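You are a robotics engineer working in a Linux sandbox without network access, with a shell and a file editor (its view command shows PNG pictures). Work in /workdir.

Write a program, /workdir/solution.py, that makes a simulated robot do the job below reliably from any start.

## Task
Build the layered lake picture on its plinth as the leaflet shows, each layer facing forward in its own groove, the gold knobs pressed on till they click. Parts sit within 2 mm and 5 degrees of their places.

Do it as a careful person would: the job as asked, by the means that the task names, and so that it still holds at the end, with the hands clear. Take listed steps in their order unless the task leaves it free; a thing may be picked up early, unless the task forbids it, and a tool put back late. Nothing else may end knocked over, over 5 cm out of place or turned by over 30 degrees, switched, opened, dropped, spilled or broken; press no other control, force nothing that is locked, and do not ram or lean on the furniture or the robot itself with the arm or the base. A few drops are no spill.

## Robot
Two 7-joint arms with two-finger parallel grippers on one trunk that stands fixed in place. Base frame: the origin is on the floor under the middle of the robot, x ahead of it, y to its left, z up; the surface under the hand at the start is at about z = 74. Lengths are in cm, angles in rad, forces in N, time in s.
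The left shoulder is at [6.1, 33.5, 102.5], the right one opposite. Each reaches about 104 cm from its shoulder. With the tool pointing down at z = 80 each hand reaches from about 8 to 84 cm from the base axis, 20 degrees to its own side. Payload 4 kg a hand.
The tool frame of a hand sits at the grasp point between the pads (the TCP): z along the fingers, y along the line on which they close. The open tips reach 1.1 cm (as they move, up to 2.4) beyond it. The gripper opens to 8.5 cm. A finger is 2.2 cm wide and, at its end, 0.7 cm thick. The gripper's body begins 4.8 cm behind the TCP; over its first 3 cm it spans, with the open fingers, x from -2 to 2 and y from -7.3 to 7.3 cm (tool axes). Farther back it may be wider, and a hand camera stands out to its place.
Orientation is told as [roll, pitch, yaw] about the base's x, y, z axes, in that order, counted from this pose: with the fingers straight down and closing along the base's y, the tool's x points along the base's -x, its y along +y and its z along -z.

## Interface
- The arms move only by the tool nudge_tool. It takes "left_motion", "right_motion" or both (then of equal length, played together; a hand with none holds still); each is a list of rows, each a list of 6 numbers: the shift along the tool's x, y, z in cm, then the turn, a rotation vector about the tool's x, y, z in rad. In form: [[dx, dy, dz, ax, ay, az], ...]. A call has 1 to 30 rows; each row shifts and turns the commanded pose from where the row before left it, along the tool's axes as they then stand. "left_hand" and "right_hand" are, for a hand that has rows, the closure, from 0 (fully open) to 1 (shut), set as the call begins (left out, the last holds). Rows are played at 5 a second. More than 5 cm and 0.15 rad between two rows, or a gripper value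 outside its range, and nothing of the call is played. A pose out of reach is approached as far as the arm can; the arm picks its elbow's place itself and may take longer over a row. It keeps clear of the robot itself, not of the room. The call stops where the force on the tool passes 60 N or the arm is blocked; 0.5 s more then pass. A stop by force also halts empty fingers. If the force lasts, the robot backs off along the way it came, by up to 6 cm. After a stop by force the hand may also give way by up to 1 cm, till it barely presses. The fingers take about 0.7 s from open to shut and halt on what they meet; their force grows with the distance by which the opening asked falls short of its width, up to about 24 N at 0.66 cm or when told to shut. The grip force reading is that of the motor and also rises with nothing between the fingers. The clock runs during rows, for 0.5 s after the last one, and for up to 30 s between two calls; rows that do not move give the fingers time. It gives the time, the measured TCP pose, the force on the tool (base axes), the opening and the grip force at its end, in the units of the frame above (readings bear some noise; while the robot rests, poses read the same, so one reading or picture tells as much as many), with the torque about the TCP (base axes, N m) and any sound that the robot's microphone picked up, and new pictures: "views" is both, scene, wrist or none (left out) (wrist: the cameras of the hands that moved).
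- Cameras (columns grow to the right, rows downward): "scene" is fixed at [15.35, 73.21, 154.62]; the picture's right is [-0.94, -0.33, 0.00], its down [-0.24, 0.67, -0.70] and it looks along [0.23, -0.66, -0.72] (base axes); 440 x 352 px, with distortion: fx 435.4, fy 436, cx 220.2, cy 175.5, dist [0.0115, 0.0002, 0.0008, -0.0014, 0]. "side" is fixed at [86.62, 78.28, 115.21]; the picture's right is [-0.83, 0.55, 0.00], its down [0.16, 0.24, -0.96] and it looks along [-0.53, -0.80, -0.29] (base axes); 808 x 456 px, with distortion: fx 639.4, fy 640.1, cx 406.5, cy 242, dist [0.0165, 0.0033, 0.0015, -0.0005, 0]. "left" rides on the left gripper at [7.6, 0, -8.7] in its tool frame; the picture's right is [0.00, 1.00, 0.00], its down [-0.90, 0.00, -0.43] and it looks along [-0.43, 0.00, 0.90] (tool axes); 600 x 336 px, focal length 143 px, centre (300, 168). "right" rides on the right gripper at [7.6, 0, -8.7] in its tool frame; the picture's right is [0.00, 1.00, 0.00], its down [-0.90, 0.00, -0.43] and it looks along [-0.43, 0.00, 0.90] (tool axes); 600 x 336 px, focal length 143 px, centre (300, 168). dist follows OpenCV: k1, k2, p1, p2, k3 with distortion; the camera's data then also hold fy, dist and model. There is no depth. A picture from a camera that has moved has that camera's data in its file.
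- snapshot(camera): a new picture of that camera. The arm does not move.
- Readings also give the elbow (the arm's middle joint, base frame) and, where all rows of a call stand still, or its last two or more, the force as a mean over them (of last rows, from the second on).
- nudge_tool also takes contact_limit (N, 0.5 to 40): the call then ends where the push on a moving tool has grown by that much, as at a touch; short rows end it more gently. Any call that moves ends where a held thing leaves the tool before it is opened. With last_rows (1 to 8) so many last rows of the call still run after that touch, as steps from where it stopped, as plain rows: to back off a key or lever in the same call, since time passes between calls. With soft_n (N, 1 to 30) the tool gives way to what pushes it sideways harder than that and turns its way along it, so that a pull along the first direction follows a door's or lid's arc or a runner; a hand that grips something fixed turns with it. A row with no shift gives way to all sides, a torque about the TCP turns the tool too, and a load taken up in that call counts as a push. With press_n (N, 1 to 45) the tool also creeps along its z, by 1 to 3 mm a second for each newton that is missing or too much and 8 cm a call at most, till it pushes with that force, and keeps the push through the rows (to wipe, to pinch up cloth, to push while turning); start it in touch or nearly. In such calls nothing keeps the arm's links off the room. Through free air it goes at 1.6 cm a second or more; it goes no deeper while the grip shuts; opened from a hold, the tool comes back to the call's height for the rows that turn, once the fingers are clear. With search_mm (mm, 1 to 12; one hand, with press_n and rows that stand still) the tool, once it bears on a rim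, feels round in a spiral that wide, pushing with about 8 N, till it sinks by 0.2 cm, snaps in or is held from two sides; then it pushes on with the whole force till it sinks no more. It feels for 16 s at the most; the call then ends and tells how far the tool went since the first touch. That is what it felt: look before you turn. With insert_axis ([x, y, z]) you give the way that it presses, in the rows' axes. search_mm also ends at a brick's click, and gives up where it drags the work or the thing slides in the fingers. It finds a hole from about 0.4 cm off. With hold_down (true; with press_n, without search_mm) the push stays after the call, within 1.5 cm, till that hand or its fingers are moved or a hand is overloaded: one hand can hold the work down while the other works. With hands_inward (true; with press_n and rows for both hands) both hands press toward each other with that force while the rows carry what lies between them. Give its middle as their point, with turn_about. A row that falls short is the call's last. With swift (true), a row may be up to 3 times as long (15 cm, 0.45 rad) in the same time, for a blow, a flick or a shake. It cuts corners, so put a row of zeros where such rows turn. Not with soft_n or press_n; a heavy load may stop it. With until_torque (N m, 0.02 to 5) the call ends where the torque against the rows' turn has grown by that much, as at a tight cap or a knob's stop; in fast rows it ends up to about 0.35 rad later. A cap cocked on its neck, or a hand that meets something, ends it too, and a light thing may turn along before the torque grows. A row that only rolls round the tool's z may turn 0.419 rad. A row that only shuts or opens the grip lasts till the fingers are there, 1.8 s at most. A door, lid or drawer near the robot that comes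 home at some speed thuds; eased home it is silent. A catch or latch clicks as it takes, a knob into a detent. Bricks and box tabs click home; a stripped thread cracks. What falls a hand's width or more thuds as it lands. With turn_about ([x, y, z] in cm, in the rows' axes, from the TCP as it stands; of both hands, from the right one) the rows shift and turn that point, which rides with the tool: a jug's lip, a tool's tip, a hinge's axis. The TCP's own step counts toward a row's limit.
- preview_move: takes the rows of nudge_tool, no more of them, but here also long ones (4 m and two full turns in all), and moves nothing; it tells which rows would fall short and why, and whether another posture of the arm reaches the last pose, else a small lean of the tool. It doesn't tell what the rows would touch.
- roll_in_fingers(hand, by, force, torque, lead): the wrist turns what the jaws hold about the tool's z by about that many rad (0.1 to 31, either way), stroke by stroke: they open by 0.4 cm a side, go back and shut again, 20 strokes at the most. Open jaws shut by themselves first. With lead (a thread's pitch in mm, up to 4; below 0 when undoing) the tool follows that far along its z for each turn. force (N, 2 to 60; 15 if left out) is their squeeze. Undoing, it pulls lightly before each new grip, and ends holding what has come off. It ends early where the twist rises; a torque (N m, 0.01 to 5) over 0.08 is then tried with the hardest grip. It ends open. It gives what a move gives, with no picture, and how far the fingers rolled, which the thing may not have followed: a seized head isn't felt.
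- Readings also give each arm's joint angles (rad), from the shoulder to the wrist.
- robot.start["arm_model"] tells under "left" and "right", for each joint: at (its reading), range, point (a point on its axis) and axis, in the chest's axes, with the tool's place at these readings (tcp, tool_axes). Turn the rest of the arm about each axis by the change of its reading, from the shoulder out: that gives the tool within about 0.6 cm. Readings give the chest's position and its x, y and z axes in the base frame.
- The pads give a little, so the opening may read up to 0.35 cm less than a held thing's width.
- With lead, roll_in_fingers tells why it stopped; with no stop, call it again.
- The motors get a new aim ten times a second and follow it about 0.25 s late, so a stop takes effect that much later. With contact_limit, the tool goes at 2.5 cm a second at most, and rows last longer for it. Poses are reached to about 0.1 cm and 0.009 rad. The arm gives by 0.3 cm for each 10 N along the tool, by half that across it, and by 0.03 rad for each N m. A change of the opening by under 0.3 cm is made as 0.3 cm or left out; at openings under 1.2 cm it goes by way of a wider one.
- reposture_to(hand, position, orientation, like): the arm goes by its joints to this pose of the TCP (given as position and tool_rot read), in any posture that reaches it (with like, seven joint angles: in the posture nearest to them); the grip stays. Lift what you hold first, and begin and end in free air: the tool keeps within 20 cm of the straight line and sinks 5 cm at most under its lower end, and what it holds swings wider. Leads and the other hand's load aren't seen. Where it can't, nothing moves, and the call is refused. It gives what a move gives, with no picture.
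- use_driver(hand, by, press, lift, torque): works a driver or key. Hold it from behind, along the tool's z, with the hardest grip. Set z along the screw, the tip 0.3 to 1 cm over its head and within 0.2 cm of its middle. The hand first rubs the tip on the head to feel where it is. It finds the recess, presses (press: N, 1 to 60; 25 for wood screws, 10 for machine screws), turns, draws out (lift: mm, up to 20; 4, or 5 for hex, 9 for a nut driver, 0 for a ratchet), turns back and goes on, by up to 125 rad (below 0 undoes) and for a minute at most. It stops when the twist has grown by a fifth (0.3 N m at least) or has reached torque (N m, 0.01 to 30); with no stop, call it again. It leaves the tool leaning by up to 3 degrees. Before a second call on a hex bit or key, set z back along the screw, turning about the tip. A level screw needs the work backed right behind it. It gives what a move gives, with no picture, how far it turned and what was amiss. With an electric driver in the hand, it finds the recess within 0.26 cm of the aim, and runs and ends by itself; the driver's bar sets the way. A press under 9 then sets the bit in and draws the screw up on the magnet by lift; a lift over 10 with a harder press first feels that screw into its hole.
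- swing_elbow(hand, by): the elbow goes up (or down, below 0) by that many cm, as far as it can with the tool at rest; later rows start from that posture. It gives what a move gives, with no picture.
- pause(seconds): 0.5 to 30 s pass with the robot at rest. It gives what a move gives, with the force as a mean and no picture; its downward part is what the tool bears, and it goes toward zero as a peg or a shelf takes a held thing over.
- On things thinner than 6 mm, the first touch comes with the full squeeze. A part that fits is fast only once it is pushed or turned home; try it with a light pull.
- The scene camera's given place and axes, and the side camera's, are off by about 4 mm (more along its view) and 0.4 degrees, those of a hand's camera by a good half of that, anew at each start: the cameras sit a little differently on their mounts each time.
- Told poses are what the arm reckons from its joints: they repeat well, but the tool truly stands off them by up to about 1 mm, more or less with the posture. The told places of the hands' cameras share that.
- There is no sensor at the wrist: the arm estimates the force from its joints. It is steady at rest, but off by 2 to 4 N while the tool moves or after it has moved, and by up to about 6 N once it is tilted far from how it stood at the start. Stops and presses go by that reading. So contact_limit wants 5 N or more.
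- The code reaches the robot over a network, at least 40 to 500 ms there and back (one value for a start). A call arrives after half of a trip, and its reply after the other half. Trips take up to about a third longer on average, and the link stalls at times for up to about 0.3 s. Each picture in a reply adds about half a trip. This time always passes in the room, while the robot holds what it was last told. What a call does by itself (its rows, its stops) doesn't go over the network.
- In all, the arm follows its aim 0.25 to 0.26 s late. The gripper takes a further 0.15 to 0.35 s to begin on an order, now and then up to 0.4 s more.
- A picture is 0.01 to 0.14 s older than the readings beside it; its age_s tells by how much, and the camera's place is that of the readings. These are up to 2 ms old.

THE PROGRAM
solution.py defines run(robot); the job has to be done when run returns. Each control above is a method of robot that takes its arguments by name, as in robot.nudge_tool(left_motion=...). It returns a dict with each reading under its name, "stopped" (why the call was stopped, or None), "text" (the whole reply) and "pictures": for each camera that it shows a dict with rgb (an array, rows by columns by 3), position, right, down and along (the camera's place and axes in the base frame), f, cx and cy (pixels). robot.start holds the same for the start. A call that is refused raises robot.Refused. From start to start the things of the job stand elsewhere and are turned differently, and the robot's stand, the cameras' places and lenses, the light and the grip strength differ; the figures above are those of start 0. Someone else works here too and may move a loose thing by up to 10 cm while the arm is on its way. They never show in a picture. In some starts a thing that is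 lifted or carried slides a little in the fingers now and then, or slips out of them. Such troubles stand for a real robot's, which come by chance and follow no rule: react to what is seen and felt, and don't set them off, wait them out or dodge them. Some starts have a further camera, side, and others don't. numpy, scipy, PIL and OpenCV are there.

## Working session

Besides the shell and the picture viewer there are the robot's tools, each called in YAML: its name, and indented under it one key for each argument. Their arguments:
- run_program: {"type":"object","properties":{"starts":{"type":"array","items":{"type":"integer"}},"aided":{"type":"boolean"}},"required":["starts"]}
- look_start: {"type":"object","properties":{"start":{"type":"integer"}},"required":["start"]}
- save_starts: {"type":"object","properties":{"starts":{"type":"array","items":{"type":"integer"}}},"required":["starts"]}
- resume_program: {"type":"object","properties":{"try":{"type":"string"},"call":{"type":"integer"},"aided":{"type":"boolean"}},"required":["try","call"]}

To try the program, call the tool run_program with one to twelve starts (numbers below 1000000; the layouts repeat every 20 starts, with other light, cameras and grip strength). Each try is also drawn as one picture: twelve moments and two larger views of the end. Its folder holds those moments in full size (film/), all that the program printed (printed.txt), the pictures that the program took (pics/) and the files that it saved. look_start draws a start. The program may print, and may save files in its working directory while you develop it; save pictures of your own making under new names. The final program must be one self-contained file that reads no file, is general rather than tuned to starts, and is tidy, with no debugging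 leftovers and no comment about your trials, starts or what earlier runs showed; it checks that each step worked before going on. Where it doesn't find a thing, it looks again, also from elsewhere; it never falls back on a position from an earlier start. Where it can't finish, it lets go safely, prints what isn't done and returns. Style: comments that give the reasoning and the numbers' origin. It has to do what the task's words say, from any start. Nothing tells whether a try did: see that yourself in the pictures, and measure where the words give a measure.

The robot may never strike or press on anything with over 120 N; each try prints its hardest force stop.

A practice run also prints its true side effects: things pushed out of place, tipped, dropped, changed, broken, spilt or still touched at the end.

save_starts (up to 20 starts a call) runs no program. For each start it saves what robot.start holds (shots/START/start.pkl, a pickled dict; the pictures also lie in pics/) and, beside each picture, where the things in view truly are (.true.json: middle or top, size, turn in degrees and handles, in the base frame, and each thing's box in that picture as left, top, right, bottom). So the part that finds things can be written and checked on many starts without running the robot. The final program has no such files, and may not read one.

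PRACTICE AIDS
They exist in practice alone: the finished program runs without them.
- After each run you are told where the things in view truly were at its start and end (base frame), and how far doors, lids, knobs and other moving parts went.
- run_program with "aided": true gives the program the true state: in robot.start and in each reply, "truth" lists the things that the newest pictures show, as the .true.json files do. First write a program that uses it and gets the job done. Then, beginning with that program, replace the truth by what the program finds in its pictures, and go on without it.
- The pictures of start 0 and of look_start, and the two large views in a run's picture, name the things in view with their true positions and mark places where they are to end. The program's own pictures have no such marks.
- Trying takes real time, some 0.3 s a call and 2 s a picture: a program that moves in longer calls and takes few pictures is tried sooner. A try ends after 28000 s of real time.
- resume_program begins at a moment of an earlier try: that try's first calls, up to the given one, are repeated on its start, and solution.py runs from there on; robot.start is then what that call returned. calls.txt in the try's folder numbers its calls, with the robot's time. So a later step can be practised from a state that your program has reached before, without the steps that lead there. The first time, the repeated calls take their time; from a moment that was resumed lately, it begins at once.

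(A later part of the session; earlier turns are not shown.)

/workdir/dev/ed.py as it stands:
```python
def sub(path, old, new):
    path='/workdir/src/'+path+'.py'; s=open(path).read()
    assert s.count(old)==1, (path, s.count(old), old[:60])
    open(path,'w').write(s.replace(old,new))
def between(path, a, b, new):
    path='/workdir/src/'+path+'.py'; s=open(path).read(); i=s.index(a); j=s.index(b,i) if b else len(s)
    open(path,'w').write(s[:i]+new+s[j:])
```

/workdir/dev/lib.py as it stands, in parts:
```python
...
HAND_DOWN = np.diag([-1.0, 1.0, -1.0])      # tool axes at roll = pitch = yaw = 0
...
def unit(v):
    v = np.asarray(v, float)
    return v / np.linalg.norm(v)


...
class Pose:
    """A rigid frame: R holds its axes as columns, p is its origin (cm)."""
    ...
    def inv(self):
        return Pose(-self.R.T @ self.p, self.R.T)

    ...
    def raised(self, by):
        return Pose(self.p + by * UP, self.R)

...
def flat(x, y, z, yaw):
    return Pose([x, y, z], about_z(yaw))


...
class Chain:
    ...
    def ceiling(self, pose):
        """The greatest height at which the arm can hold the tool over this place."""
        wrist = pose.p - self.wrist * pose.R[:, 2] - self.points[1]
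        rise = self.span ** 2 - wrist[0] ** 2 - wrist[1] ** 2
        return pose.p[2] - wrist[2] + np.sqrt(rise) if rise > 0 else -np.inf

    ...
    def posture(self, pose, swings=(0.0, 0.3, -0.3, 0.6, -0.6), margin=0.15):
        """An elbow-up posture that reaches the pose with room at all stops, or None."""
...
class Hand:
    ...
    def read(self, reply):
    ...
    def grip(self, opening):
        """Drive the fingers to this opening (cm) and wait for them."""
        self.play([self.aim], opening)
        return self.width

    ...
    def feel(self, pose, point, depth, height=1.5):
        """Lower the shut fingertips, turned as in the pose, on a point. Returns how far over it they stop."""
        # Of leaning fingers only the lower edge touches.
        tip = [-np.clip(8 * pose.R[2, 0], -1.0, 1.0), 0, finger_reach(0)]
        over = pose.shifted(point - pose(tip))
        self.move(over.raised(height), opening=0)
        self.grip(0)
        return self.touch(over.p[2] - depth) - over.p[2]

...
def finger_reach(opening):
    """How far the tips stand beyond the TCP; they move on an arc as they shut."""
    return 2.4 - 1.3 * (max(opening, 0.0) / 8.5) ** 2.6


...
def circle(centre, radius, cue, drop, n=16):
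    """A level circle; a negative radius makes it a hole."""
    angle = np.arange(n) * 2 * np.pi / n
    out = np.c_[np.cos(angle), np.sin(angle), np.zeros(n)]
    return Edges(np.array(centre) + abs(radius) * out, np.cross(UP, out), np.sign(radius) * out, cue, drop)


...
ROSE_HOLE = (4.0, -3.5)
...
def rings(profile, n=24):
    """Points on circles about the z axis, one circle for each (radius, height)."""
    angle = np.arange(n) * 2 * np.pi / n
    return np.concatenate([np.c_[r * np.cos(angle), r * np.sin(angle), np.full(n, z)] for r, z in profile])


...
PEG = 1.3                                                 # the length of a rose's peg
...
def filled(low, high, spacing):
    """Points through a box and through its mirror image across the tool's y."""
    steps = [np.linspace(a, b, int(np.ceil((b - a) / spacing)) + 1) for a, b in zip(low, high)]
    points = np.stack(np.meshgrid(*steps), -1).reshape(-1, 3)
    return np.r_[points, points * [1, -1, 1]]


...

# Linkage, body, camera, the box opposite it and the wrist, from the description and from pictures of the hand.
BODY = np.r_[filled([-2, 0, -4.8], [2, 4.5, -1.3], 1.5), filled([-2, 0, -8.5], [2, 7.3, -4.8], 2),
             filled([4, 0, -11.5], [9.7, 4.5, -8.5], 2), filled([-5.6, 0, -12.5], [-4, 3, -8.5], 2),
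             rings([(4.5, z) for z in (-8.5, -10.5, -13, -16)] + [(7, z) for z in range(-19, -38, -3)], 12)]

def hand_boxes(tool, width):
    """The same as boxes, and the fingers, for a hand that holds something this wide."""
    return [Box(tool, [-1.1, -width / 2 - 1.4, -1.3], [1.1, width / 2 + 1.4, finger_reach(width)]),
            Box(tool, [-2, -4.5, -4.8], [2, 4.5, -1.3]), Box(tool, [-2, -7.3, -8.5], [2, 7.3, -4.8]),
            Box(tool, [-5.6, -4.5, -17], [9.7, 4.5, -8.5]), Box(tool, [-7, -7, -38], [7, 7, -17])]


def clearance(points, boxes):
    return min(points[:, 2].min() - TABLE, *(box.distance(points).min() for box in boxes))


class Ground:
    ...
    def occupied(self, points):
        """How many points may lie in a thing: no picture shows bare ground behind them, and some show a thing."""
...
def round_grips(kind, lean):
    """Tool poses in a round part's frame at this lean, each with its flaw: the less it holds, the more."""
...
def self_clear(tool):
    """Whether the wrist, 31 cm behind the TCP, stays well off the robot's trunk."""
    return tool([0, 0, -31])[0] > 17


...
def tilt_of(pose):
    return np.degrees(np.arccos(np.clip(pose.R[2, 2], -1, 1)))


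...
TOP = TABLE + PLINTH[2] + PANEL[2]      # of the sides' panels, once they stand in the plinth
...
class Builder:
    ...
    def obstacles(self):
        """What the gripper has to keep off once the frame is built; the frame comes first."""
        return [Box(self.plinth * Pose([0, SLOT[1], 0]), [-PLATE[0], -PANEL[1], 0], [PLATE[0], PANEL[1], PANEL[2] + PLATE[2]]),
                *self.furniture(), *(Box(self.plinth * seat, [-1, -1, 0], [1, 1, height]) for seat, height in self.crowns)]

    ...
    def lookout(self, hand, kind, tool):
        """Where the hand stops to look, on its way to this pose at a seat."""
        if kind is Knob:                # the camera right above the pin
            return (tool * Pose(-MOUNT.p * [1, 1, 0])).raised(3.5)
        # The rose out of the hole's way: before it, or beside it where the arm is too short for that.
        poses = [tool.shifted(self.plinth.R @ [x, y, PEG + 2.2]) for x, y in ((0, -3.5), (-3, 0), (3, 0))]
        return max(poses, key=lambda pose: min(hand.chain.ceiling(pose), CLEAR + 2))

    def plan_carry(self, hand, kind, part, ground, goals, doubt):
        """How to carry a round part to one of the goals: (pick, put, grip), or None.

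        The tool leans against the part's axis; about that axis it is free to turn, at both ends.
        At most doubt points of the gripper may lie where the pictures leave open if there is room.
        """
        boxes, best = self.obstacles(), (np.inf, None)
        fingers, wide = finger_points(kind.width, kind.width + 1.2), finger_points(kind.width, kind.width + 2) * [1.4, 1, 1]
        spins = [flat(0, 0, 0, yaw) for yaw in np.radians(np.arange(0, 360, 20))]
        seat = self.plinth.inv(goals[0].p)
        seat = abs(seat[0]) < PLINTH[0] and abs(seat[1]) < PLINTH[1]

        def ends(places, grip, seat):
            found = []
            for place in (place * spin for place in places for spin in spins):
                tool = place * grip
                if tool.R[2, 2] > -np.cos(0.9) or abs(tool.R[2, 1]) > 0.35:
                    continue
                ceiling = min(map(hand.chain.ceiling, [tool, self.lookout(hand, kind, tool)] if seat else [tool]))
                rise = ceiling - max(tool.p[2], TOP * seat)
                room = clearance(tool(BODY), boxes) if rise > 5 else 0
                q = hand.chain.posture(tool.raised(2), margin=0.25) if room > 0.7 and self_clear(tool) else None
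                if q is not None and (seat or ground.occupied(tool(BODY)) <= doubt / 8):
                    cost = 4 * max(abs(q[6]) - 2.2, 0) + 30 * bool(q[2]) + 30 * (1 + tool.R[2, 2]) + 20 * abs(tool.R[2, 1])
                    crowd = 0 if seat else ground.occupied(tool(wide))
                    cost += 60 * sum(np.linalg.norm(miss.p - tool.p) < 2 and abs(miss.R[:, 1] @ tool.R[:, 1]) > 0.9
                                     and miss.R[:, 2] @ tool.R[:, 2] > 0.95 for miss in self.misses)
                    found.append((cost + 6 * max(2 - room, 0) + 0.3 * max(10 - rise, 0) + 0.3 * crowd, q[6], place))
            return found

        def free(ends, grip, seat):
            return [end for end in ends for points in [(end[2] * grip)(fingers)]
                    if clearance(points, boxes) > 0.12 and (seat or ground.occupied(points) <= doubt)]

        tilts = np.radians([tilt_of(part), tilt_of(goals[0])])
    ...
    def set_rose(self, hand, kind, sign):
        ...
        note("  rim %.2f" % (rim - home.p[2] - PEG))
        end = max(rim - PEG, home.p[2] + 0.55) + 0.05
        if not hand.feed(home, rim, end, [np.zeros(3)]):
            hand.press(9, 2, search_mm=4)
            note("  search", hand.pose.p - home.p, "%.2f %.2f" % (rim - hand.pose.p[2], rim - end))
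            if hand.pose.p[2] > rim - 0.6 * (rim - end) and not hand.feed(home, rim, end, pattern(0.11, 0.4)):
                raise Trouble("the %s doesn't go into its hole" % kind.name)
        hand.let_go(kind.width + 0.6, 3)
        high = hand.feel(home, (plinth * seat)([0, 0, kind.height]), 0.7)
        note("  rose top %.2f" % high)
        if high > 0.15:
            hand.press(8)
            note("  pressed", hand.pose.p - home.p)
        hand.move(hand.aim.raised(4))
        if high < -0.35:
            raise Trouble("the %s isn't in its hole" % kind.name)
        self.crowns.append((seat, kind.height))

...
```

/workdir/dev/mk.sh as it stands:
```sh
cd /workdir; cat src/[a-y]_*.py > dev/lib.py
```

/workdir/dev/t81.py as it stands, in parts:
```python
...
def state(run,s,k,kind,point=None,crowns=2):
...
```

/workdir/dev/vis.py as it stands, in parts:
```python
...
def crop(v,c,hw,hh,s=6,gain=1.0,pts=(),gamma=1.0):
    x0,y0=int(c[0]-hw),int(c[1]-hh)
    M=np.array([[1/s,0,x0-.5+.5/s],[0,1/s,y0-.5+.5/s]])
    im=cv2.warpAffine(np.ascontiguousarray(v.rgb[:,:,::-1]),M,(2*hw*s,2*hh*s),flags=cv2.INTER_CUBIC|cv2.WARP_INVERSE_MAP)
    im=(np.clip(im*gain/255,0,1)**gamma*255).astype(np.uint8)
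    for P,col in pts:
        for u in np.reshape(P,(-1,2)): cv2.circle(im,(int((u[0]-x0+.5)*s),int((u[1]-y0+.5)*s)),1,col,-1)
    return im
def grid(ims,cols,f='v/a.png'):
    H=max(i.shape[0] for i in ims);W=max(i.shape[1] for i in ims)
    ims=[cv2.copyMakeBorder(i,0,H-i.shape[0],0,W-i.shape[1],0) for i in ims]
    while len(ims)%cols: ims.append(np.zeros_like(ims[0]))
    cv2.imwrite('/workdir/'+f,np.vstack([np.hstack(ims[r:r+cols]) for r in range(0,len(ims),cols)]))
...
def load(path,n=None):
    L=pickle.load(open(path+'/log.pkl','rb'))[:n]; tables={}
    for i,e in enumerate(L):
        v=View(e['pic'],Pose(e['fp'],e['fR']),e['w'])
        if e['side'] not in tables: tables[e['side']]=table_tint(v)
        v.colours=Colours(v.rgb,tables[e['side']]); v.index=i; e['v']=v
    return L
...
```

View /workdir/runs/031_start201/film.png

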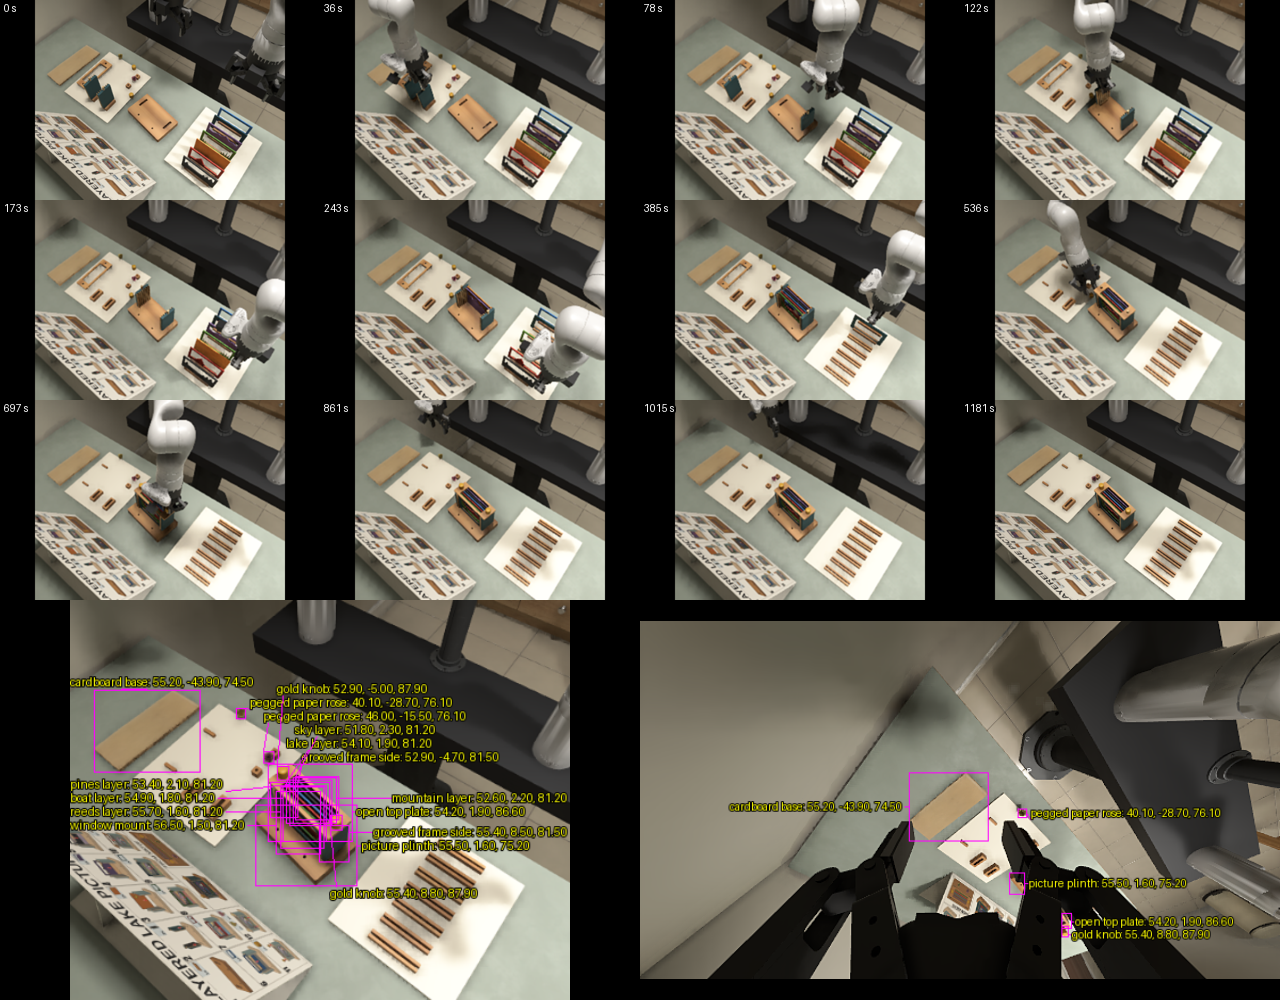

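```bash
cd /workdir; ls pics | head; ls runs | head -8; ls runs/001*/ runs/002*/ | head -40; ls dev | tr '\n' ' '
```

```text
002_start0
003_start0
004_start0
005_start0
006_start13
006_start18
006_start2
006_start6
runs/002_start0/:
calls.txt
film
film.png
pics
printed.txt
solution.py
b.sh base.py drops.pkl drops2.pkl e1.py e10.py e11.py e12.py e13.py e14.py e15.py e16.py e17.py e2.py e3.py e4.py e5.py e6.py e7.py e8.py e9.py ed.py fall.py kin.py lay.py lib.py lint.py mk.sh mont.py n.sh rec.py rect.py res.py sides.pkl slides.py small.pkl t1.py t10.py t11.py t12.py t13.py t14.py t15.py t16.py t17.py t18.py t19.py t2.py t20.py t21.py t22.py t23.py t24.py t25.py t26.py t27.py t28.py t29.py t3.py t30.py t31.py t32.py t33.py t34.py t35.py t36.py t37.py t38.py t39.py t4.py t40.py t41.py t42.py t43.py t44.py t45.py t46.py t47.py t48.py t49.py t5.py t50.py t51.py t52.py t53.py t54.py t6.py t60.py t61.py t62.py t63.py t64.py t65.py t66.py t67.py t7.py t70.py t71.py t72.py t73.py t74.py t75.py t76.py t77.py t78.py t79.py t8.py t80.py t81.py t82.py t9.py vis.py which.txt ls: cannot access 'runs/001*/': No such file or directory
```

```bash
cd /workdir; ls pics/002_start0 runs/002_start0/pics | head -30; cat dev/e1.py | tail -30; cat dev/rect.py | head -20
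```

```text
runs/002_start0/pics:
000_left.json
000_left.png
000_right.json
000_right.png
000_scene.json
000_scene.png
000_side.json
000_side.png
005_right.json
005_right.png
def run(robot):
    a=Arm(robot,'right'); l=Arm(robot,'left')
    print([m for m in dir(robot) if not m.startswith('_')])

    r=l.go([35,55,108]); l.show(); print(r['text']); print(r.keys())
    # leaflet
    R=down(0,-45)
    a.go([45,1,105],R); a.show()
    a.cam_go([46,0,101],R); a.show(); r=a.look('leaf'); print(r['text']); print(r.keys())
    R=down(0,-55)
    for z,x in ((99,52.5),(93,48.5)):
        for y in (12,0,-12):
            a.cam_go([x,y,z+2],R); a.show(); a.look('leaf')
    a.go([40,0,105],down(0))
    a.go([32,3.7,84],down(0)); a.show(); a.look('plinth')
    a.grip(1.0,8); a.show(); a.look('closed')
    a.go([36,-4,80],down(0)); a.show(); a.look('plinth')
    a.go([36,-9,79],down(0)); a.show(); a.look('rose')
    a.go([36,-9,92],down(0))
    a.go([36,-25,80],down(0)); a.show(); a.look('knob')
    a.go([36,-25,95],down(0))
    a.go([50,-20,91],down(0)); a.show(); a.look('sides')
    a.go([46.5,-23.3,90],down(0)); a.show(); a.look('sides')
    a.go([46.5,-23.3,95],down(0));
    a.go([46.5,-24,92],down(90)); a.show(); a.look('sides')
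    a.go([46.5,-19,91],down(90)); a.show(); a.look('sides')
    a.go([46.5,-24,100],down(0))
exec(open('/workdir/dev/base.py').read())
import json
np.set_printoptions(suppress=True,precision=3,linewidth=200)
def loadpic(f):
    d=json.load(open(f+'.json')); d={k:(np.array(v) if isinstance(v,list) else v) for k,v in d.items()}
    d['rgb']=cv2.imread(f+'.png')[:,:,::-1].copy(); return d
def proj(p,X):
    C=np.array([p['right'],p['down'],p['along']]); a=(X-p['position'])@C.T
    x=a[...,0]/a[...,2]; y=a[...,1]/a[...,2]
    if 'dist' in p:
        k1,k2,p1,p2,k3=p['dist']; r2=x*x+y*y; s=1+k1*r2+k2*r2*r2
        x,y=x*s+2*p1*x*y+p2*(r2+2*x*x),y*s+p1*(r2+2*y*y)+2*p2*x*y
    return np.stack([p['f']*x+p['cx']-.5,p.get('fy',p['f'])*y+p['cy']-.5],-1)
def rect(p,o,ex,ey,xr,yr,s=80,gain=1):
    xs=np.arange(xr[0],xr[1],1/s); ys=np.arange(yr[1],yr[0],-1/s)
    X=np.array(o)+xs[None,:,None]*np.array(ex)+ys[:,None,None]*np.array(ey)
    uv=proj(p,X).astype(np.float32)
    im=cv2.remap(p['rgb'][:,:,::-1].copy(),uv[...,0],uv[...,1],cv2.INTER_CUBIC)
    im=np.clip(im*float(gain),0,255).astype(np.uint8)
    for x in range(int(np.ceil(xr[0])),int(xr[1])+1):ls: cannot access 'pics/002_start0': No such file or directory
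```

```bash
cd /workdir; ls runs/003_start0 runs/003_start0/pics | head -60 | tr '\n' ' '
```

```text
runs/003_start0: calls.txt film film.png log.pkl pics printed.txt solution.py  runs/003_start0/pics: 000_left.json 000_left.png 000_right.json 000_right.png 000_scene.json 000_scene.png 000_side.json 000_side.png 005_right.json 005_right.png 007_right.json 007_right.png 009_right.json 009_right.png 012_right.json 012_right.png 014_right.json 014_right.png 017_right.json 017_right.png 019_right.json 019_right.png 023_right.json 023_right.png 026_right.json 026_right.png 028_right.json 028_right.png 030_right.json 030_right.png 034_right.json 034_right.png 037_right.json 037_right.png 040_right.json 040_right.png 043_right.json 043_right.png 046_right.json 046_right.png 
```

```bash
cd /workdir; python3 - <<'E'
import cv2,numpy as np
ims=[cv2.imread(f'runs/003_start0/pics/{n}_right.png') for n in ('005','009')]
im=cv2.resize(ims[0][0:230,130:470],None,fx=4,fy=4,interpolation=cv2.INTER_CUBIC)
cv2.imwrite('v/a.png',im)
E
```

```text
(no output)
```

View /workdir/v/a.png

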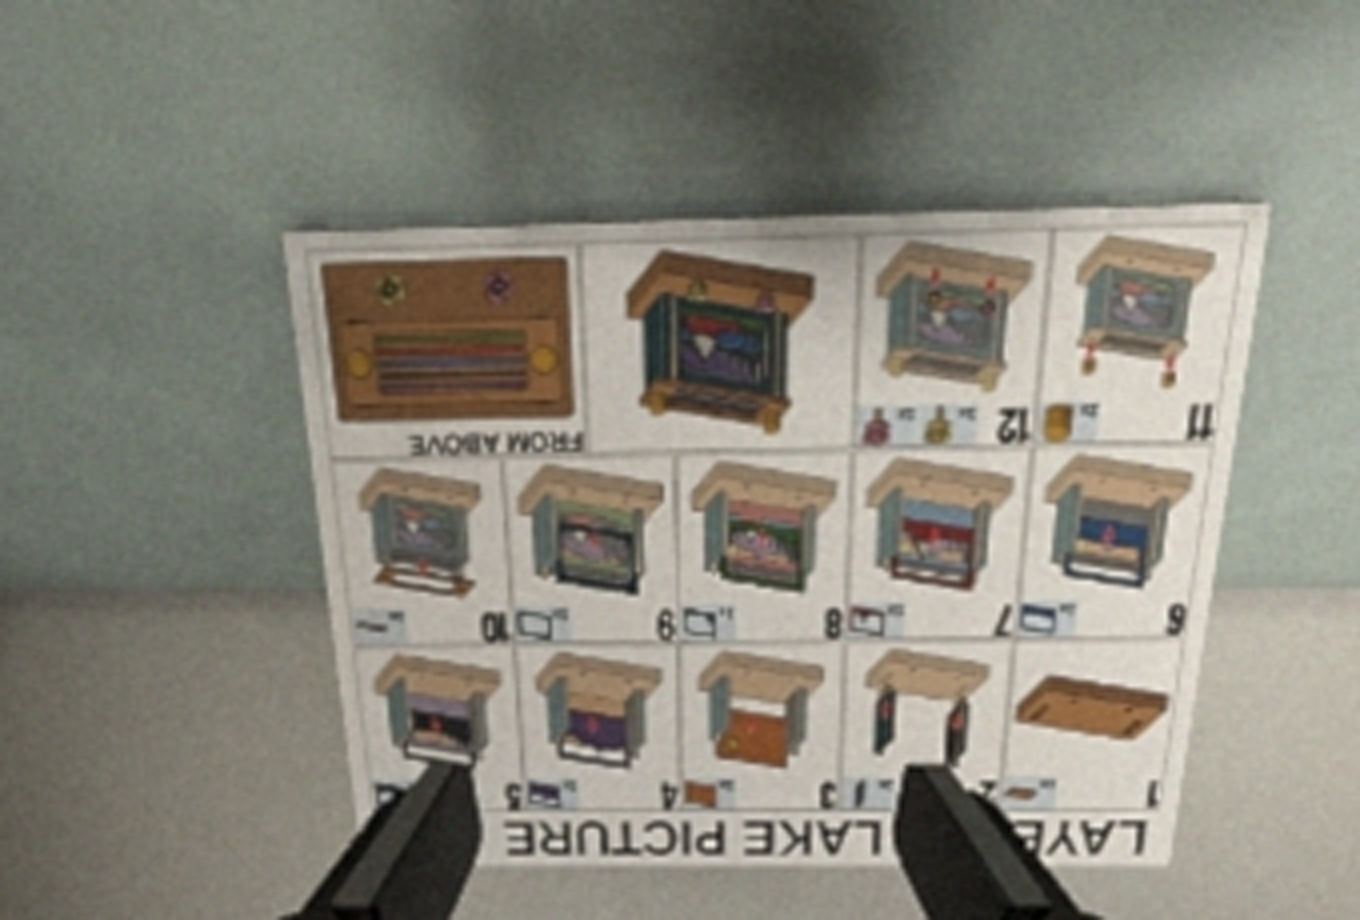

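```bash
cd /workdir; cat > dev/t83.py <<'E'
exec(open('/workdir/dev/vis.py').read())
def proj(p,X):
    C=np.array([p['right'],p['down'],p['along']]); a=(X-np.array(p['position']))@C.T
    x=a[...,0]/a[...,2]; y=a[...,1]/a[...,2]
    return np.stack([p['f']*x+p['cx']-.5,p.get('fy',p['f'])*y+p['cy']-.5],-1)
out=[]
for s in range(20):
    st=pickle.load(open(f'shots/{s}/start.pkl','rb'))
    for cam,p in st['pictures'].items():
        for side in ('left','right'):
            if cam==side: continue
            R=Rotation.from_euler("xyz", st[side + "_tool_rot"]).as_matrix() @ HAND_DOWN
            T=Pose(st[side+'_position'],R); c=T([0,0,-9]); u=proj(p,c); H,W=np.array(p['rgb']).shape[:2]
            d=c-np.array(p['position']); dist=np.linalg.norm(d)
            if d@np.array(p['along'])>0 and 60<u[0]<W-60 and 50<u[1]<H-50: out.append((abs(unit(d)@R[:,1])*p['f']/dist,s,cam,side,T,p,abs(unit(d)@R[:,1])))
out.sort(key=lambda o:-o[0]); ims=[]
for sc,s,cam,side,T,p,a in out[:3]:
    print(sc,s,cam,side,a)
    class V: rgb=np.array(p['rgb'],np.float32)
    ims.append(crop(V,proj(p,T([0,0,-9])),int(15*sc/a),int(16*sc/a),max(2,int(600/(30*sc/a))),1.5,[(proj(p,T(BODY[BODY[:,2]>-20])),(0,255,0))],0.7))
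grid(ims,3)
E
python3 dev/t83.py
```

```text
13.066519576079216 18 side left 0.9873084074532474
11.174336725313024 11 side left 0.9981257254029944
9.023071779475488 8 side left 0.8785026338199661
```

View /workdir/v/a.png

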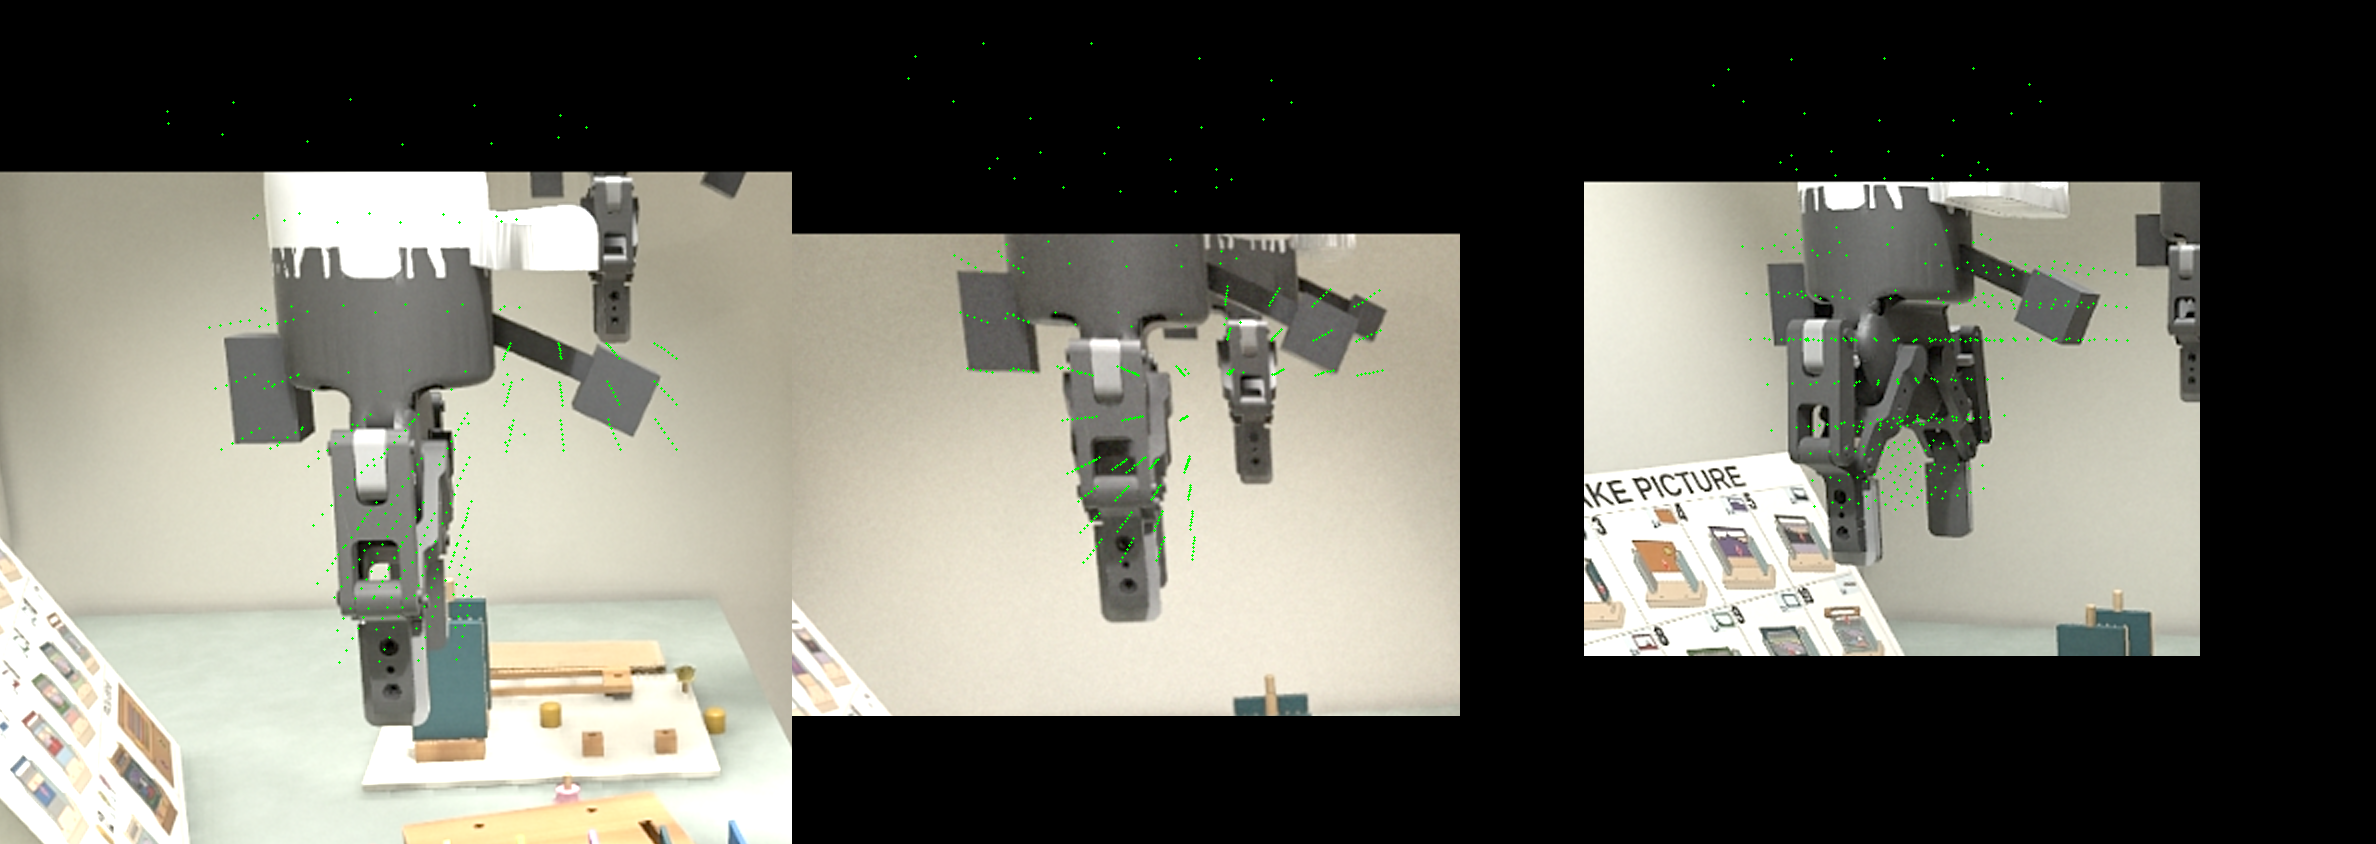

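```bash
cd /workdir; cat > dev/t84.py <<'E'
exec(open('/workdir/dev/t83.py').read().split('out=[]')[0])
out=[]
for s in range(20):
    st=pickle.load(open(f'shots/{s}/start.pkl','rb'))
    for cam,p in st['pictures'].items():
        for side in ('left','right'):
            if cam==side: continue
            R=Rotation.from_euler("xyz", st[side + "_tool_rot"]).as_matrix() @ HAND_DOWN
            T=Pose(st[side+'_position'],R); c=T([0,0,-9]); u=proj(p,c); H,W=np.array(p['rgb']).shape[:2]
            d=c-np.array(p['position']); dist=np.linalg.norm(d)
            if d@np.array(p['along'])>0 and 40<u[0]<W-40 and 30<u[1]<H-30: out.append((p['f']/dist,s,cam,side,T,p,unit(d)@R))
def ortho(T,p,o,ex,ey,xr,yr,s=26):
    xs=np.arange(xr[0],xr[1],1/s); ys=np.arange(yr[0],yr[1],1/s)
    X=np.array(o)+xs[None,:,None]*np.array(ex)+ys[:,None,None]*np.array(ey)
    uv=proj(p,T(X)).astype(np.float32); im=cv2.remap(np.array(p['rgb'])[:,:,::-1].astype(np.uint8).copy(),uv[...,0],uv[...,1],cv2.INTER_CUBIC)
    im=((im/255.)**.6*255).astype(np.uint8)
    for x in range(xr[0],xr[1]):
        for y in range(yr[0],yr[1]): cv2.circle(im,((x-xr[0])*s,(y-yr[0])*s),2 if x%5==0 and y%5==0 else 1,(0,0,255) if x%5==0 and y%5==0 else (0,255,0),-1)
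    return im
ims=[]
for k,sg,o,ex in ((0,1,[-5.5,0,0],[0,1,0]),(0,-1,[8,0,0],[0,1,0]),(1,0,[0,0,0],[1,0,0])):
    c=sorted(out,key=lambda o:-o[0]*(sg*o[6][k] if sg else abs(o[6][k]))**3)[0]; print(c[:4],c[6])
    ims.append(ortho(c[4],c[5],o,ex,[0,0,1],(-10,11),(-17,3)))
grid(ims,3)
E
python3 dev/t84.py
```

```text
(np.float64(13.391635219182893), 0, 'side', 'left') [ 0.79 -0.61  0.06]
(np.float64(7.721665291810964), 17, 'side', 'left') [-0.88 -0.47  0.05]
(np.float64(13.234486283555691), 18, 'side', 'left') [-0.11 -0.99  0.11]
```

View /workdir/v/a.png

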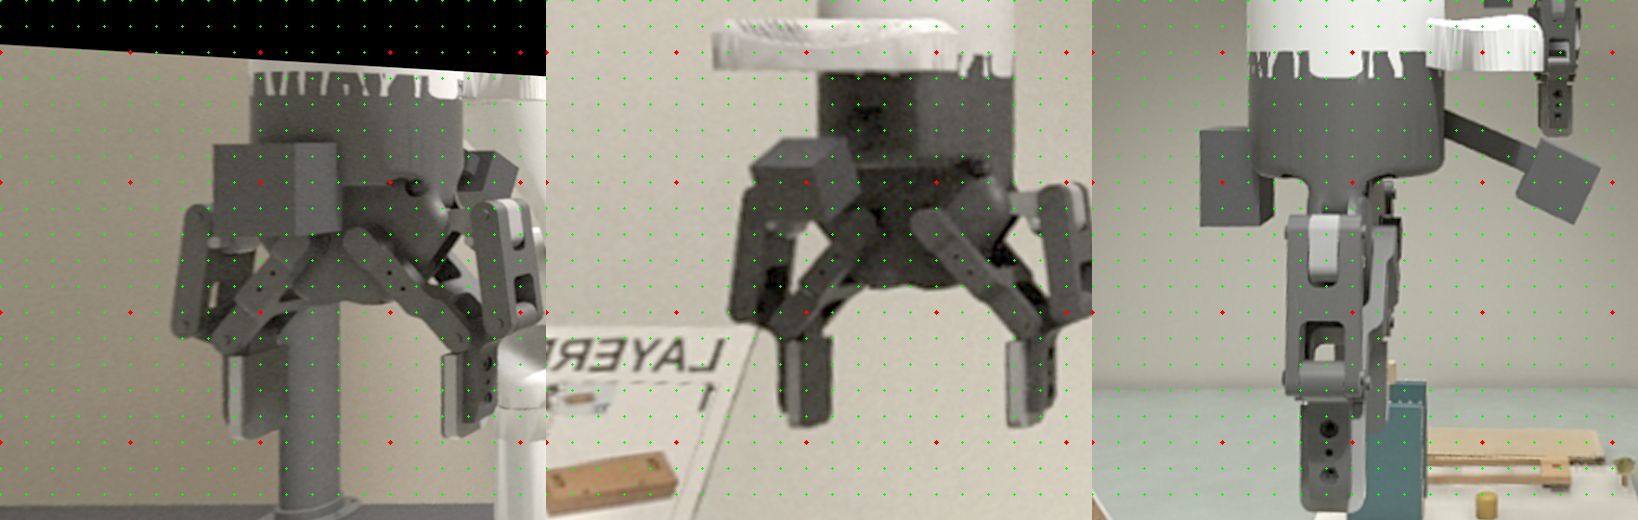

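```bash
cd /workdir; cat > /tmp/e.py <<'E'
exec(open('/workdir/dev/ed.py').read())
between('f_small','# Linkage, body, camera','def hand_boxes','''# Linkage, body, the camera on its arm, the box opposite, the shelf behind them and the wrist,
# from the description and from pictures of the hand.
BODY = np.r_[filled([-1.9, 0, -4.8], [1.9, 4.5, -1.3], 1.5), filled([-2, 0, -9], [2, 7.3, -4.8], 2),
             filled([6.2, 0, -11.8], [9.6, 1.5, -8.4], 2), filled([5, 0, -11.5], [5, 1, -10.5], 2),
             filled([-5.7, 0, -12], [-3.5, 1.7, -8.3], 2), filled([4, 0, -16.5], [7.5, 4.6, -14.2], 2.5),
             rings([(4.0, z) for z in (-10.2, -12, -14, -16)] + [(7, z) for z in range(-19, -38, -3)], 12)]


''')
sub('o_small','np.arange(0, 360, 20))]','np.arange(0, 360, 18))]')
sub('o_small','if room > 0.7 and self_clear(tool)','if room > 0.1 and self_clear(tool)')
sub('o_small','''0.3 * crowd, q[6], place))''','''0.3 * crowd, q[6], place, room))''')
sub('o_small','''            return [end for end in ends for points in [(end[2] * grip)(fingers)]
                    if clearance(points, boxes) > 0.12 and (seat or ground.occupied(points) <= doubt)]
''','''            return [end for end in ends for tool in [end[2] * grip]
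                    if clearance(tool(fingers), boxes) > 0.12 and (seat or ground.occupied(tool(fingers)) <= doubt)
                    and (end[3] > 2.5 or clearance(tool(BODY), boxes) > 0.65)]
''')
sub('b_arm','''        # Of leaning fingers only the lower edge touches.
        tip = [-np.clip(8 * pose.R[2, 0], -1.0, 1.0), 0, finger_reach(0)]
''','''        # Of fingers that lean by 15 degrees only the lower edge touches.
        tip = [np.interp(pose.R[2, 0], [-0.26, -0.1, 0.1, 0.26], [1, 0, 0, -1]), 0, finger_reach(0)]
''')
sub('o_small','''        high = hand.feel(home, (plinth * seat)([0, 0, kind.height]), 0.7)
''','''        high = hand.feel(home, (plinth * seat)([0, -0.4, kind.height]), 0.7)        # off the middle, for room at the frame
''')
E
python3 /tmp/e.py; sh dev/mk.sh; cat > dev/t82.py <<'E'
exec(open('/workdir/dev/t81.py').read().split("if __name__")[0])
b,hand,pose,ground,L=state('031',201,75,GreenRose,[40,-28.8,76.3])
kind=GreenRose; print(len(BODY))
b.left.table=hand.table
for dx,yaw in ((0,80),(3,90),(5,90),(-10,90),(-15,0)):
  b.plinth=flat(55.5+dx,1.6,76.4,np.radians(yaw)); b.leaflet_x=70+max(dx,0)
  for sign in (1,-1):
    goal=(b.plinth*Pose([sign*ROSE_HOLE[0],ROSE_HOLE[1],-PEG])).raised(.55); boxes=b.obstacles()
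    for h in (b.right,b.left):
        t=time.time(); w=b.plan_carry(h,kind,pose if h is b.right else Pose([40,8,74.8]),ground,[goal],0 if h is b.right else 1000)
        if w: pick,put,grip=w; tool=put*grip; print(dx,yaw,sign,h.side,'lean %.0f yaw %.0f room %.2f ceil %.1f %.1f'%(180-tilt_of(tool),np.degrees(tool.yaw),clearance(tool(BODY),boxes),h.chain.ceiling(tool),h.chain.ceiling(b.lookout(h,kind,tool))),grip.inv([0,0,2.05]),'%.1fs'%(time.time()-t))
        else: print(dx,yaw,sign,h.side,None)
E
python3 dev/t82.py
```

```text
496
0 80 1 right None
0 80 1 left None
0 80 -1 right lean 15 yaw 170 room 0.68 ceil 96.2 100.6 [0.   0.   1.61] 2.4s
0 80 -1 left None
3 90 1 right None
3 90 1 left None
3 90 -1 right None
3 90 -1 left None
5 90 1 right None
5 90 1 left None
5 90 -1 right None
5 90 -1 left None
-10 90 1 right lean 15 yaw 180 room 0.68 ceil 102.5 95.5 [0.   0.   1.61] 3.8s
-10 90 1 left lean 38 yaw -0 room 2.79 ceil 93.7 98.1 [-0.4   0.    2.06] 0.5s
-10 90 -1 right lean 15 yaw 180 room 0.68 ceil 110.8 105.5 [0.   0.   1.61] 6.8s
-10 90 -1 left lean 38 yaw 18 room 1.35 ceil 94.6 99.0 [-0.4   0.    2.06] 0.4s
-15 0 1 right lean 15 yaw 90 room 0.68 ceil 127.8 129.1 [0.   0.   1.61] 4.9s
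-15 0 1 left lean 38 yaw -90 room 2.29 ceil 100.5 105.0 [0.   0.   1.76] 1.1s
-15 0 -1 right lean 15 yaw 90 room 0.68 ceil 132.6 133.8 [0.   0.   1.61] 4.4s
-15 0 -1 left lean 38 yaw -90 room 2.29 ceil 110.5 103.7 [0.   0.   1.76] 1.1s
```

```bash
cd /workdir; cat > dev/t85.py <<'E'
exec(open('/workdir/dev/t81.py').read().split("if __name__")[0])
b,hand,pose,ground,L=state('031',201,75,GreenRose,[40,-28.8,76.3])
kind=GreenRose; boxes=b.obstacles()
for sign in (1,-1):
  goal=(b.plinth*Pose([sign*ROSE_HOLE[0],ROSE_HOLE[1],-PEG])).raised(.55)
  for lean in np.radians([0,7.5,-7.5,15,-15,22.5,-22.5]):
    grips=round_grips(kind,lean)
    for yaw in np.radians([90,270]):
        rooms=[(round(clearance((goal*flat(0,0,0,yaw)*g)(BODY),boxes),2),round(f,2),g.inv([0,0,2.05])[[0,2]].round(2).tolist()) for f,g in grips]
        tool=goal*flat(0,0,0,yaw)*grips[len(grips)//3][1]
        if max(rooms)[0]>0.2: print(sign,round(np.degrees(lean)),round(np.degrees(yaw)),'median',rooms[len(grips)//3],'best',sorted(rooms)[::-1][0],[ (round(h.chain.ceiling(tool),1),h.chain.posture(tool.raised(2),margin=.25) is not None) for h in (b.right,b.left)])
E
python3 dev/t85.py | sed 's/np.float64//g'
```

```text
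1 0 90 median ((0.0), (-0.7), [0.8, 0.86]) best ((0.25), (1.42), [-0.8, 2.21]) [((99.6), True), ((109.6), True)]
1 0 270 median ((0.06), (-0.7), [0.8, 0.86]) best ((0.45), (1.42), [0.8, 2.21]) [((96.8), True), ((107.1), True)]
1 7 90 median ((0.0), (-0.7), [0.8, 0.86]) best ((0.48), (1.42), [-0.8, 2.21]) [((91.6), True), ((102.7), True)]
1 -7 270 median ((0.45), (-0.7), [0.8, 0.86]) best ((0.47), (0.62), [-0.0, 2.21]) [((87.1), True), ((99.4), True)]
1 15 90 median ((0.0), (-0.7), [0.8, 0.86]) best ((1.78), (1.42), [-0.8, 2.21]) [(-inf, True), ((93.5), True)]
1 -15 270 median ((0.45), (-0.7), [0.8, 0.86]) best ((1.09), (1.02), [0.4, 2.21]) [(-inf, True), ((87.8), True)]
1 22 90 median ((0.26), (-0.7), [0.8, 0.86]) best ((1.89), (1.02), [-0.4, 2.21]) [(-inf, False), (-inf, False)]
1 -22 270 median ((0.85), (-0.7), [0.8, 0.86]) best ((1.98), (1.42), [0.8, 2.21]) [(-inf, False), (-inf, False)]
-1 0 90 median ((0.0), (-0.7), [0.8, 0.86]) best ((0.25), (1.42), [-0.8, 2.21]) [((110.0), True), ((104.4), True)]
-1 0 270 median ((0.06), (-0.7), [0.8, 0.86]) best ((0.45), (1.42), [0.8, 2.21]) [((108.0), True), ((101.5), True)]
-1 7 90 median ((0.0), (-0.7), [0.8, 0.86]) best ((0.48), (1.42), [-0.8, 2.21]) [((104.7), True), ((96.1), True)]
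-1 -7 270 median ((0.45), (-0.7), [0.8, 0.86]) best ((0.47), (0.62), [-0.0, 2.21]) [((102.2), True), ((91.6), True)]
-1 15 90 median ((0.0), (-0.7), [0.8, 0.86]) best ((1.78), (1.42), [-0.8, 2.21]) [((98.3), True), ((81.0), True)]
-1 -15 270 median ((0.45), (-0.7), [0.8, 0.86]) best ((1.09), (1.02), [0.4, 2.21]) [((94.8), True), (-inf, True)]
-1 22 90 median ((0.26), (-0.7), [0.8, 0.86]) best ((2.26), (1.42), [-0.8, 2.21]) [((88.7), True), (-inf, False)]
-1 -22 270 median ((0.85), (-0.7), [0.8, 0.86]) best ((1.98), (1.42), [0.8, 2.21]) [((80.8), True), (-inf, False)]
```

```bash
cd /workdir; cat > /tmp/e.py <<'E'
exec(open('/workdir/dev/ed.py').read())
between('o_small','        def ends(places, grip, seat):','        tilts = np.radians([tilt_of(part)','''        def ends(places, grip, seat):
            """The places, in all their turns, at which the arm can hold a grip like this: (cost, roll, place, room)."""
            found = []
            for place in (place * spin for place in places for spin in spins):
                tool = place * grip
                if tool.R[2, 2] > -np.cos(0.9) or abs(tool.R[2, 1]) > 0.35:
                    continue
                ceiling = min(map(hand.chain.ceiling, [tool, self.lookout(hand, kind, tool)] if seat else [tool]))
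                rise = ceiling - max(tool.p[2], TOP * seat)
                room = clearance(tool(BODY - [0, 0, 0.7]), boxes) if rise > 5 else 0       # as in the shallowest grip
                q = hand.chain.posture(tool.raised(2), margin=0.25) if room > 0 and self_clear(tool) else None
                if q is not None and (seat or ground.occupied(tool(BODY)) <= doubt / 8):
                    cost = 4 * max(abs(q[6]) - 2.2, 0) + 30 * bool(q[2]) + 30 * (1 + tool.R[2, 2]) + 20 * abs(tool.R[2, 1])
                    crowd = 0 if seat else ground.occupied(tool(wide))
                    cost += 60 * sum(np.linalg.norm(miss.p - tool.p) < 2 and abs(miss.R[:, 1] @ tool.R[:, 1]) > 0.9
                                     and miss.R[:, 2] @ tool.R[:, 2] > 0.95 for miss in self.misses)
                    found.append((cost + 0.3 * max(10 - rise, 0) + 0.3 * crowd, q[6], place, room))
            return found

        def free(ends, grip, seat, budget):
            """Those of them that leave room for this very grip: (cost, roll, place)."""
            found = []
            for cost, roll, place, room in (end for end in ends if end[0] < budget):
                tool = place * grip
                room = room if room > 4 else clearance(tool(BODY), boxes)
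                if (room > (0.4 if doubt else 0.7) and clearance(tool(fingers), boxes) > 0.12
                        and (seat or ground.occupied(tool(fingers)) <= doubt)):
                    found.append((cost + max(15 / room - 6, 0), roll, place))
            return found

''')
between('o_small','            picks = ends([part]','        return best[1]','''            usual = Pose(np.mean([grip.p for _, grip in grips], 0), grips[0][1].R)
            picks = ends([part], usual, False)
            puts = ends(goals, usual, seat) if picks else []
            for flaw, grip in grips:
                finishes = free(puts, grip, seat, best[0] - 8 * flaw)
                starts = free(picks, grip, False, best[0] - 8 * flaw - min(end[0] for end in finishes)) if finishes else []
                pairs = [(a[0] + b[0] + 8 * flaw + 0.7 * abs(a[1] - b[1]) + 0.5 * abs(a[1] - hand.q[6] - hand.q[2]), (a[2], b[2], grip))
                         for a, b in product(starts, finishes)]
                best = min([best] + pairs, key=lambda option: option[0])
''')
E
python3 /tmp/e.py; sh dev/mk.sh; sed -i 's/0 if h is b.right else 1000/8 if h is b.right else 1000/' dev/t82.py; python3 dev/t82.py
```

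```text
496
0 80 1 right None
0 80 1 left lean 8 yaw -10 room 0.43 ceil 99.1 96.7 [-0.8   0.    1.76] 1.2s
0 80 -1 right lean 15 yaw -10 room 1.23 ceil 95.3 99.8 [-0.4   0.    1.61] 1.7s
0 80 -1 left lean 8 yaw 170 room 0.45 ceil 93.7 96.9 [-0.    0.    1.76] 1.1s
3 90 1 right None
3 90 1 left lean 8 yaw 180 room 0.45 ceil 97.1 100.0 [-0.    0.    1.76] 1.5s
3 90 -1 right lean 8 yaw 180 room 0.45 ceil 93.5 97.3 [-0.    0.    1.76] 1.6s
3 90 -1 left None
5 90 1 right None
5 90 1 left lean 8 yaw 180 room 0.45 ceil 91.6 95.3 [-0.    0.    1.76] 1.0s
5 90 -1 right None
5 90 -1 left None
-10 90 1 right lean 22 yaw -0 room 1.29 ceil 95.4 100.2 [0.   0.   1.61] 1.6s
-10 90 1 left lean 30 yaw -0 room 2.24 ceil 102.1 98.5 [-0.4   0.    1.91] 1.8s
-10 90 -1 right lean 22 yaw -0 room 1.29 ceil 105.9 98.9 [0.   0.   1.61] 2.4s
-10 90 -1 left lean 30 yaw -0 room 2.24 ceil 89.3 95.5 [-0.4   0.    1.91] 1.6s
-15 0 1 right lean 22 yaw -90 room 1.29 ceil 130.6 131.7 [0.   0.   1.61] 2.8s
-15 0 1 left lean 30 yaw -90 room 1.82 ceil 105.5 98.4 [0.   0.   1.76] 2.1s
-15 0 -1 right lean 22 yaw -90 room 1.29 ceil 135.3 136.3 [0.   0.   1.61] 2.7s
-15 0 -1 left lean 30 yaw -90 room 1.82 ceil 113.7 108.4 [0.   0.   1.76] 1.8s
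```

```bash
cd /workdir; cat > /tmp/e.py <<'E'
exec(open('/workdir/dev/ed.py').read())
sub('o_small','''                room = clearance(tool(BODY - [0, 0, 0.7]), boxes) if rise > 5 else 0       # as in the shallowest grip
                q = hand.chain.posture(tool.raised(2), margin=0.25) if room > 0 and self_clear(tool) else None
''','''                # The most room that any of these grips leaves: a shallow one, at an edge of the pads.
                room = max(clearance(tool(BODY - [x, 0, 0.9]), boxes) for x in (-0.8, 0.8)) if rise > 5 else 0
                q = hand.chain.posture(tool.raised(2), margin=0.25) if room > 0.3 and self_clear(tool) else None
''')
sub('o_small','room if room > 4 else','room if room > 4.5 else')
E
python3 /tmp/e.py; sh dev/mk.sh; python3 dev/t82.py
```

```text
496
0 80 1 right lean 0 yaw 170 room 0.45 ceil 96.8 101.8 [0.8  0.   1.31] 2.2s
0 80 1 left lean 8 yaw -10 room 0.43 ceil 99.1 96.7 [-0.8   0.    1.76] 2.5s
0 80 -1 right lean 15 yaw -10 room 1.23 ceil 95.3 99.8 [-0.4   0.    1.61] 3.0s
0 80 -1 left lean 8 yaw 170 room 0.45 ceil 93.7 96.9 [-0.    0.    1.76] 2.3s
3 90 1 right lean 0 yaw 180 room 0.45 ceil 89.3 94.8 [0.8  0.   1.31] 2.2s
3 90 1 left lean 8 yaw 180 room 0.45 ceil 97.1 100.0 [-0.    0.    1.76] 2.3s
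3 90 -1 right lean 8 yaw 180 room 0.45 ceil 93.5 97.3 [-0.    0.    1.76] 2.4s
3 90 -1 left lean 0 yaw 180 room 0.45 ceil 94.6 98.7 [0.8  0.   1.31] 2.1s
5 90 1 right None
5 90 1 left lean 8 yaw 180 room 0.45 ceil 91.6 95.3 [-0.    0.    1.76] 1.5s
5 90 -1 right lean 0 yaw 180 room 0.45 ceil 96.9 100.2 [0.8  0.   1.31] 1.2s
5 90 -1 left lean 0 yaw 180 room 0.45 ceil 88.9 94.1 [0.8  0.   1.31] 1.1s
-10 90 1 right lean 22 yaw -0 room 1.29 ceil 95.4 100.2 [0.   0.   1.61] 2.0s
-10 90 1 left lean 30 yaw -0 room 2.24 ceil 102.1 98.5 [-0.4   0.    1.91] 2.4s
-10 90 -1 right lean 22 yaw -0 room 1.29 ceil 105.9 98.9 [0.   0.   1.61] 3.1s
-10 90 -1 left lean 30 yaw -0 room 2.24 ceil 89.3 95.5 [-0.4   0.    1.91] 2.2s
-15 0 1 right lean 22 yaw -90 room 1.29 ceil 130.6 131.7 [0.   0.   1.61] 3.6s
-15 0 1 left lean 30 yaw -90 room 1.82 ceil 105.5 98.4 [0.   0.   1.76] 2.4s
-15 0 -1 right lean 22 yaw -90 room 1.29 ceil 135.3 136.3 [0.   0.   1.61] 2.3s
-15 0 -1 left lean 30 yaw -90 room 1.82 ceil 113.7 108.4 [0.   0.   1.76] 2.5s
```

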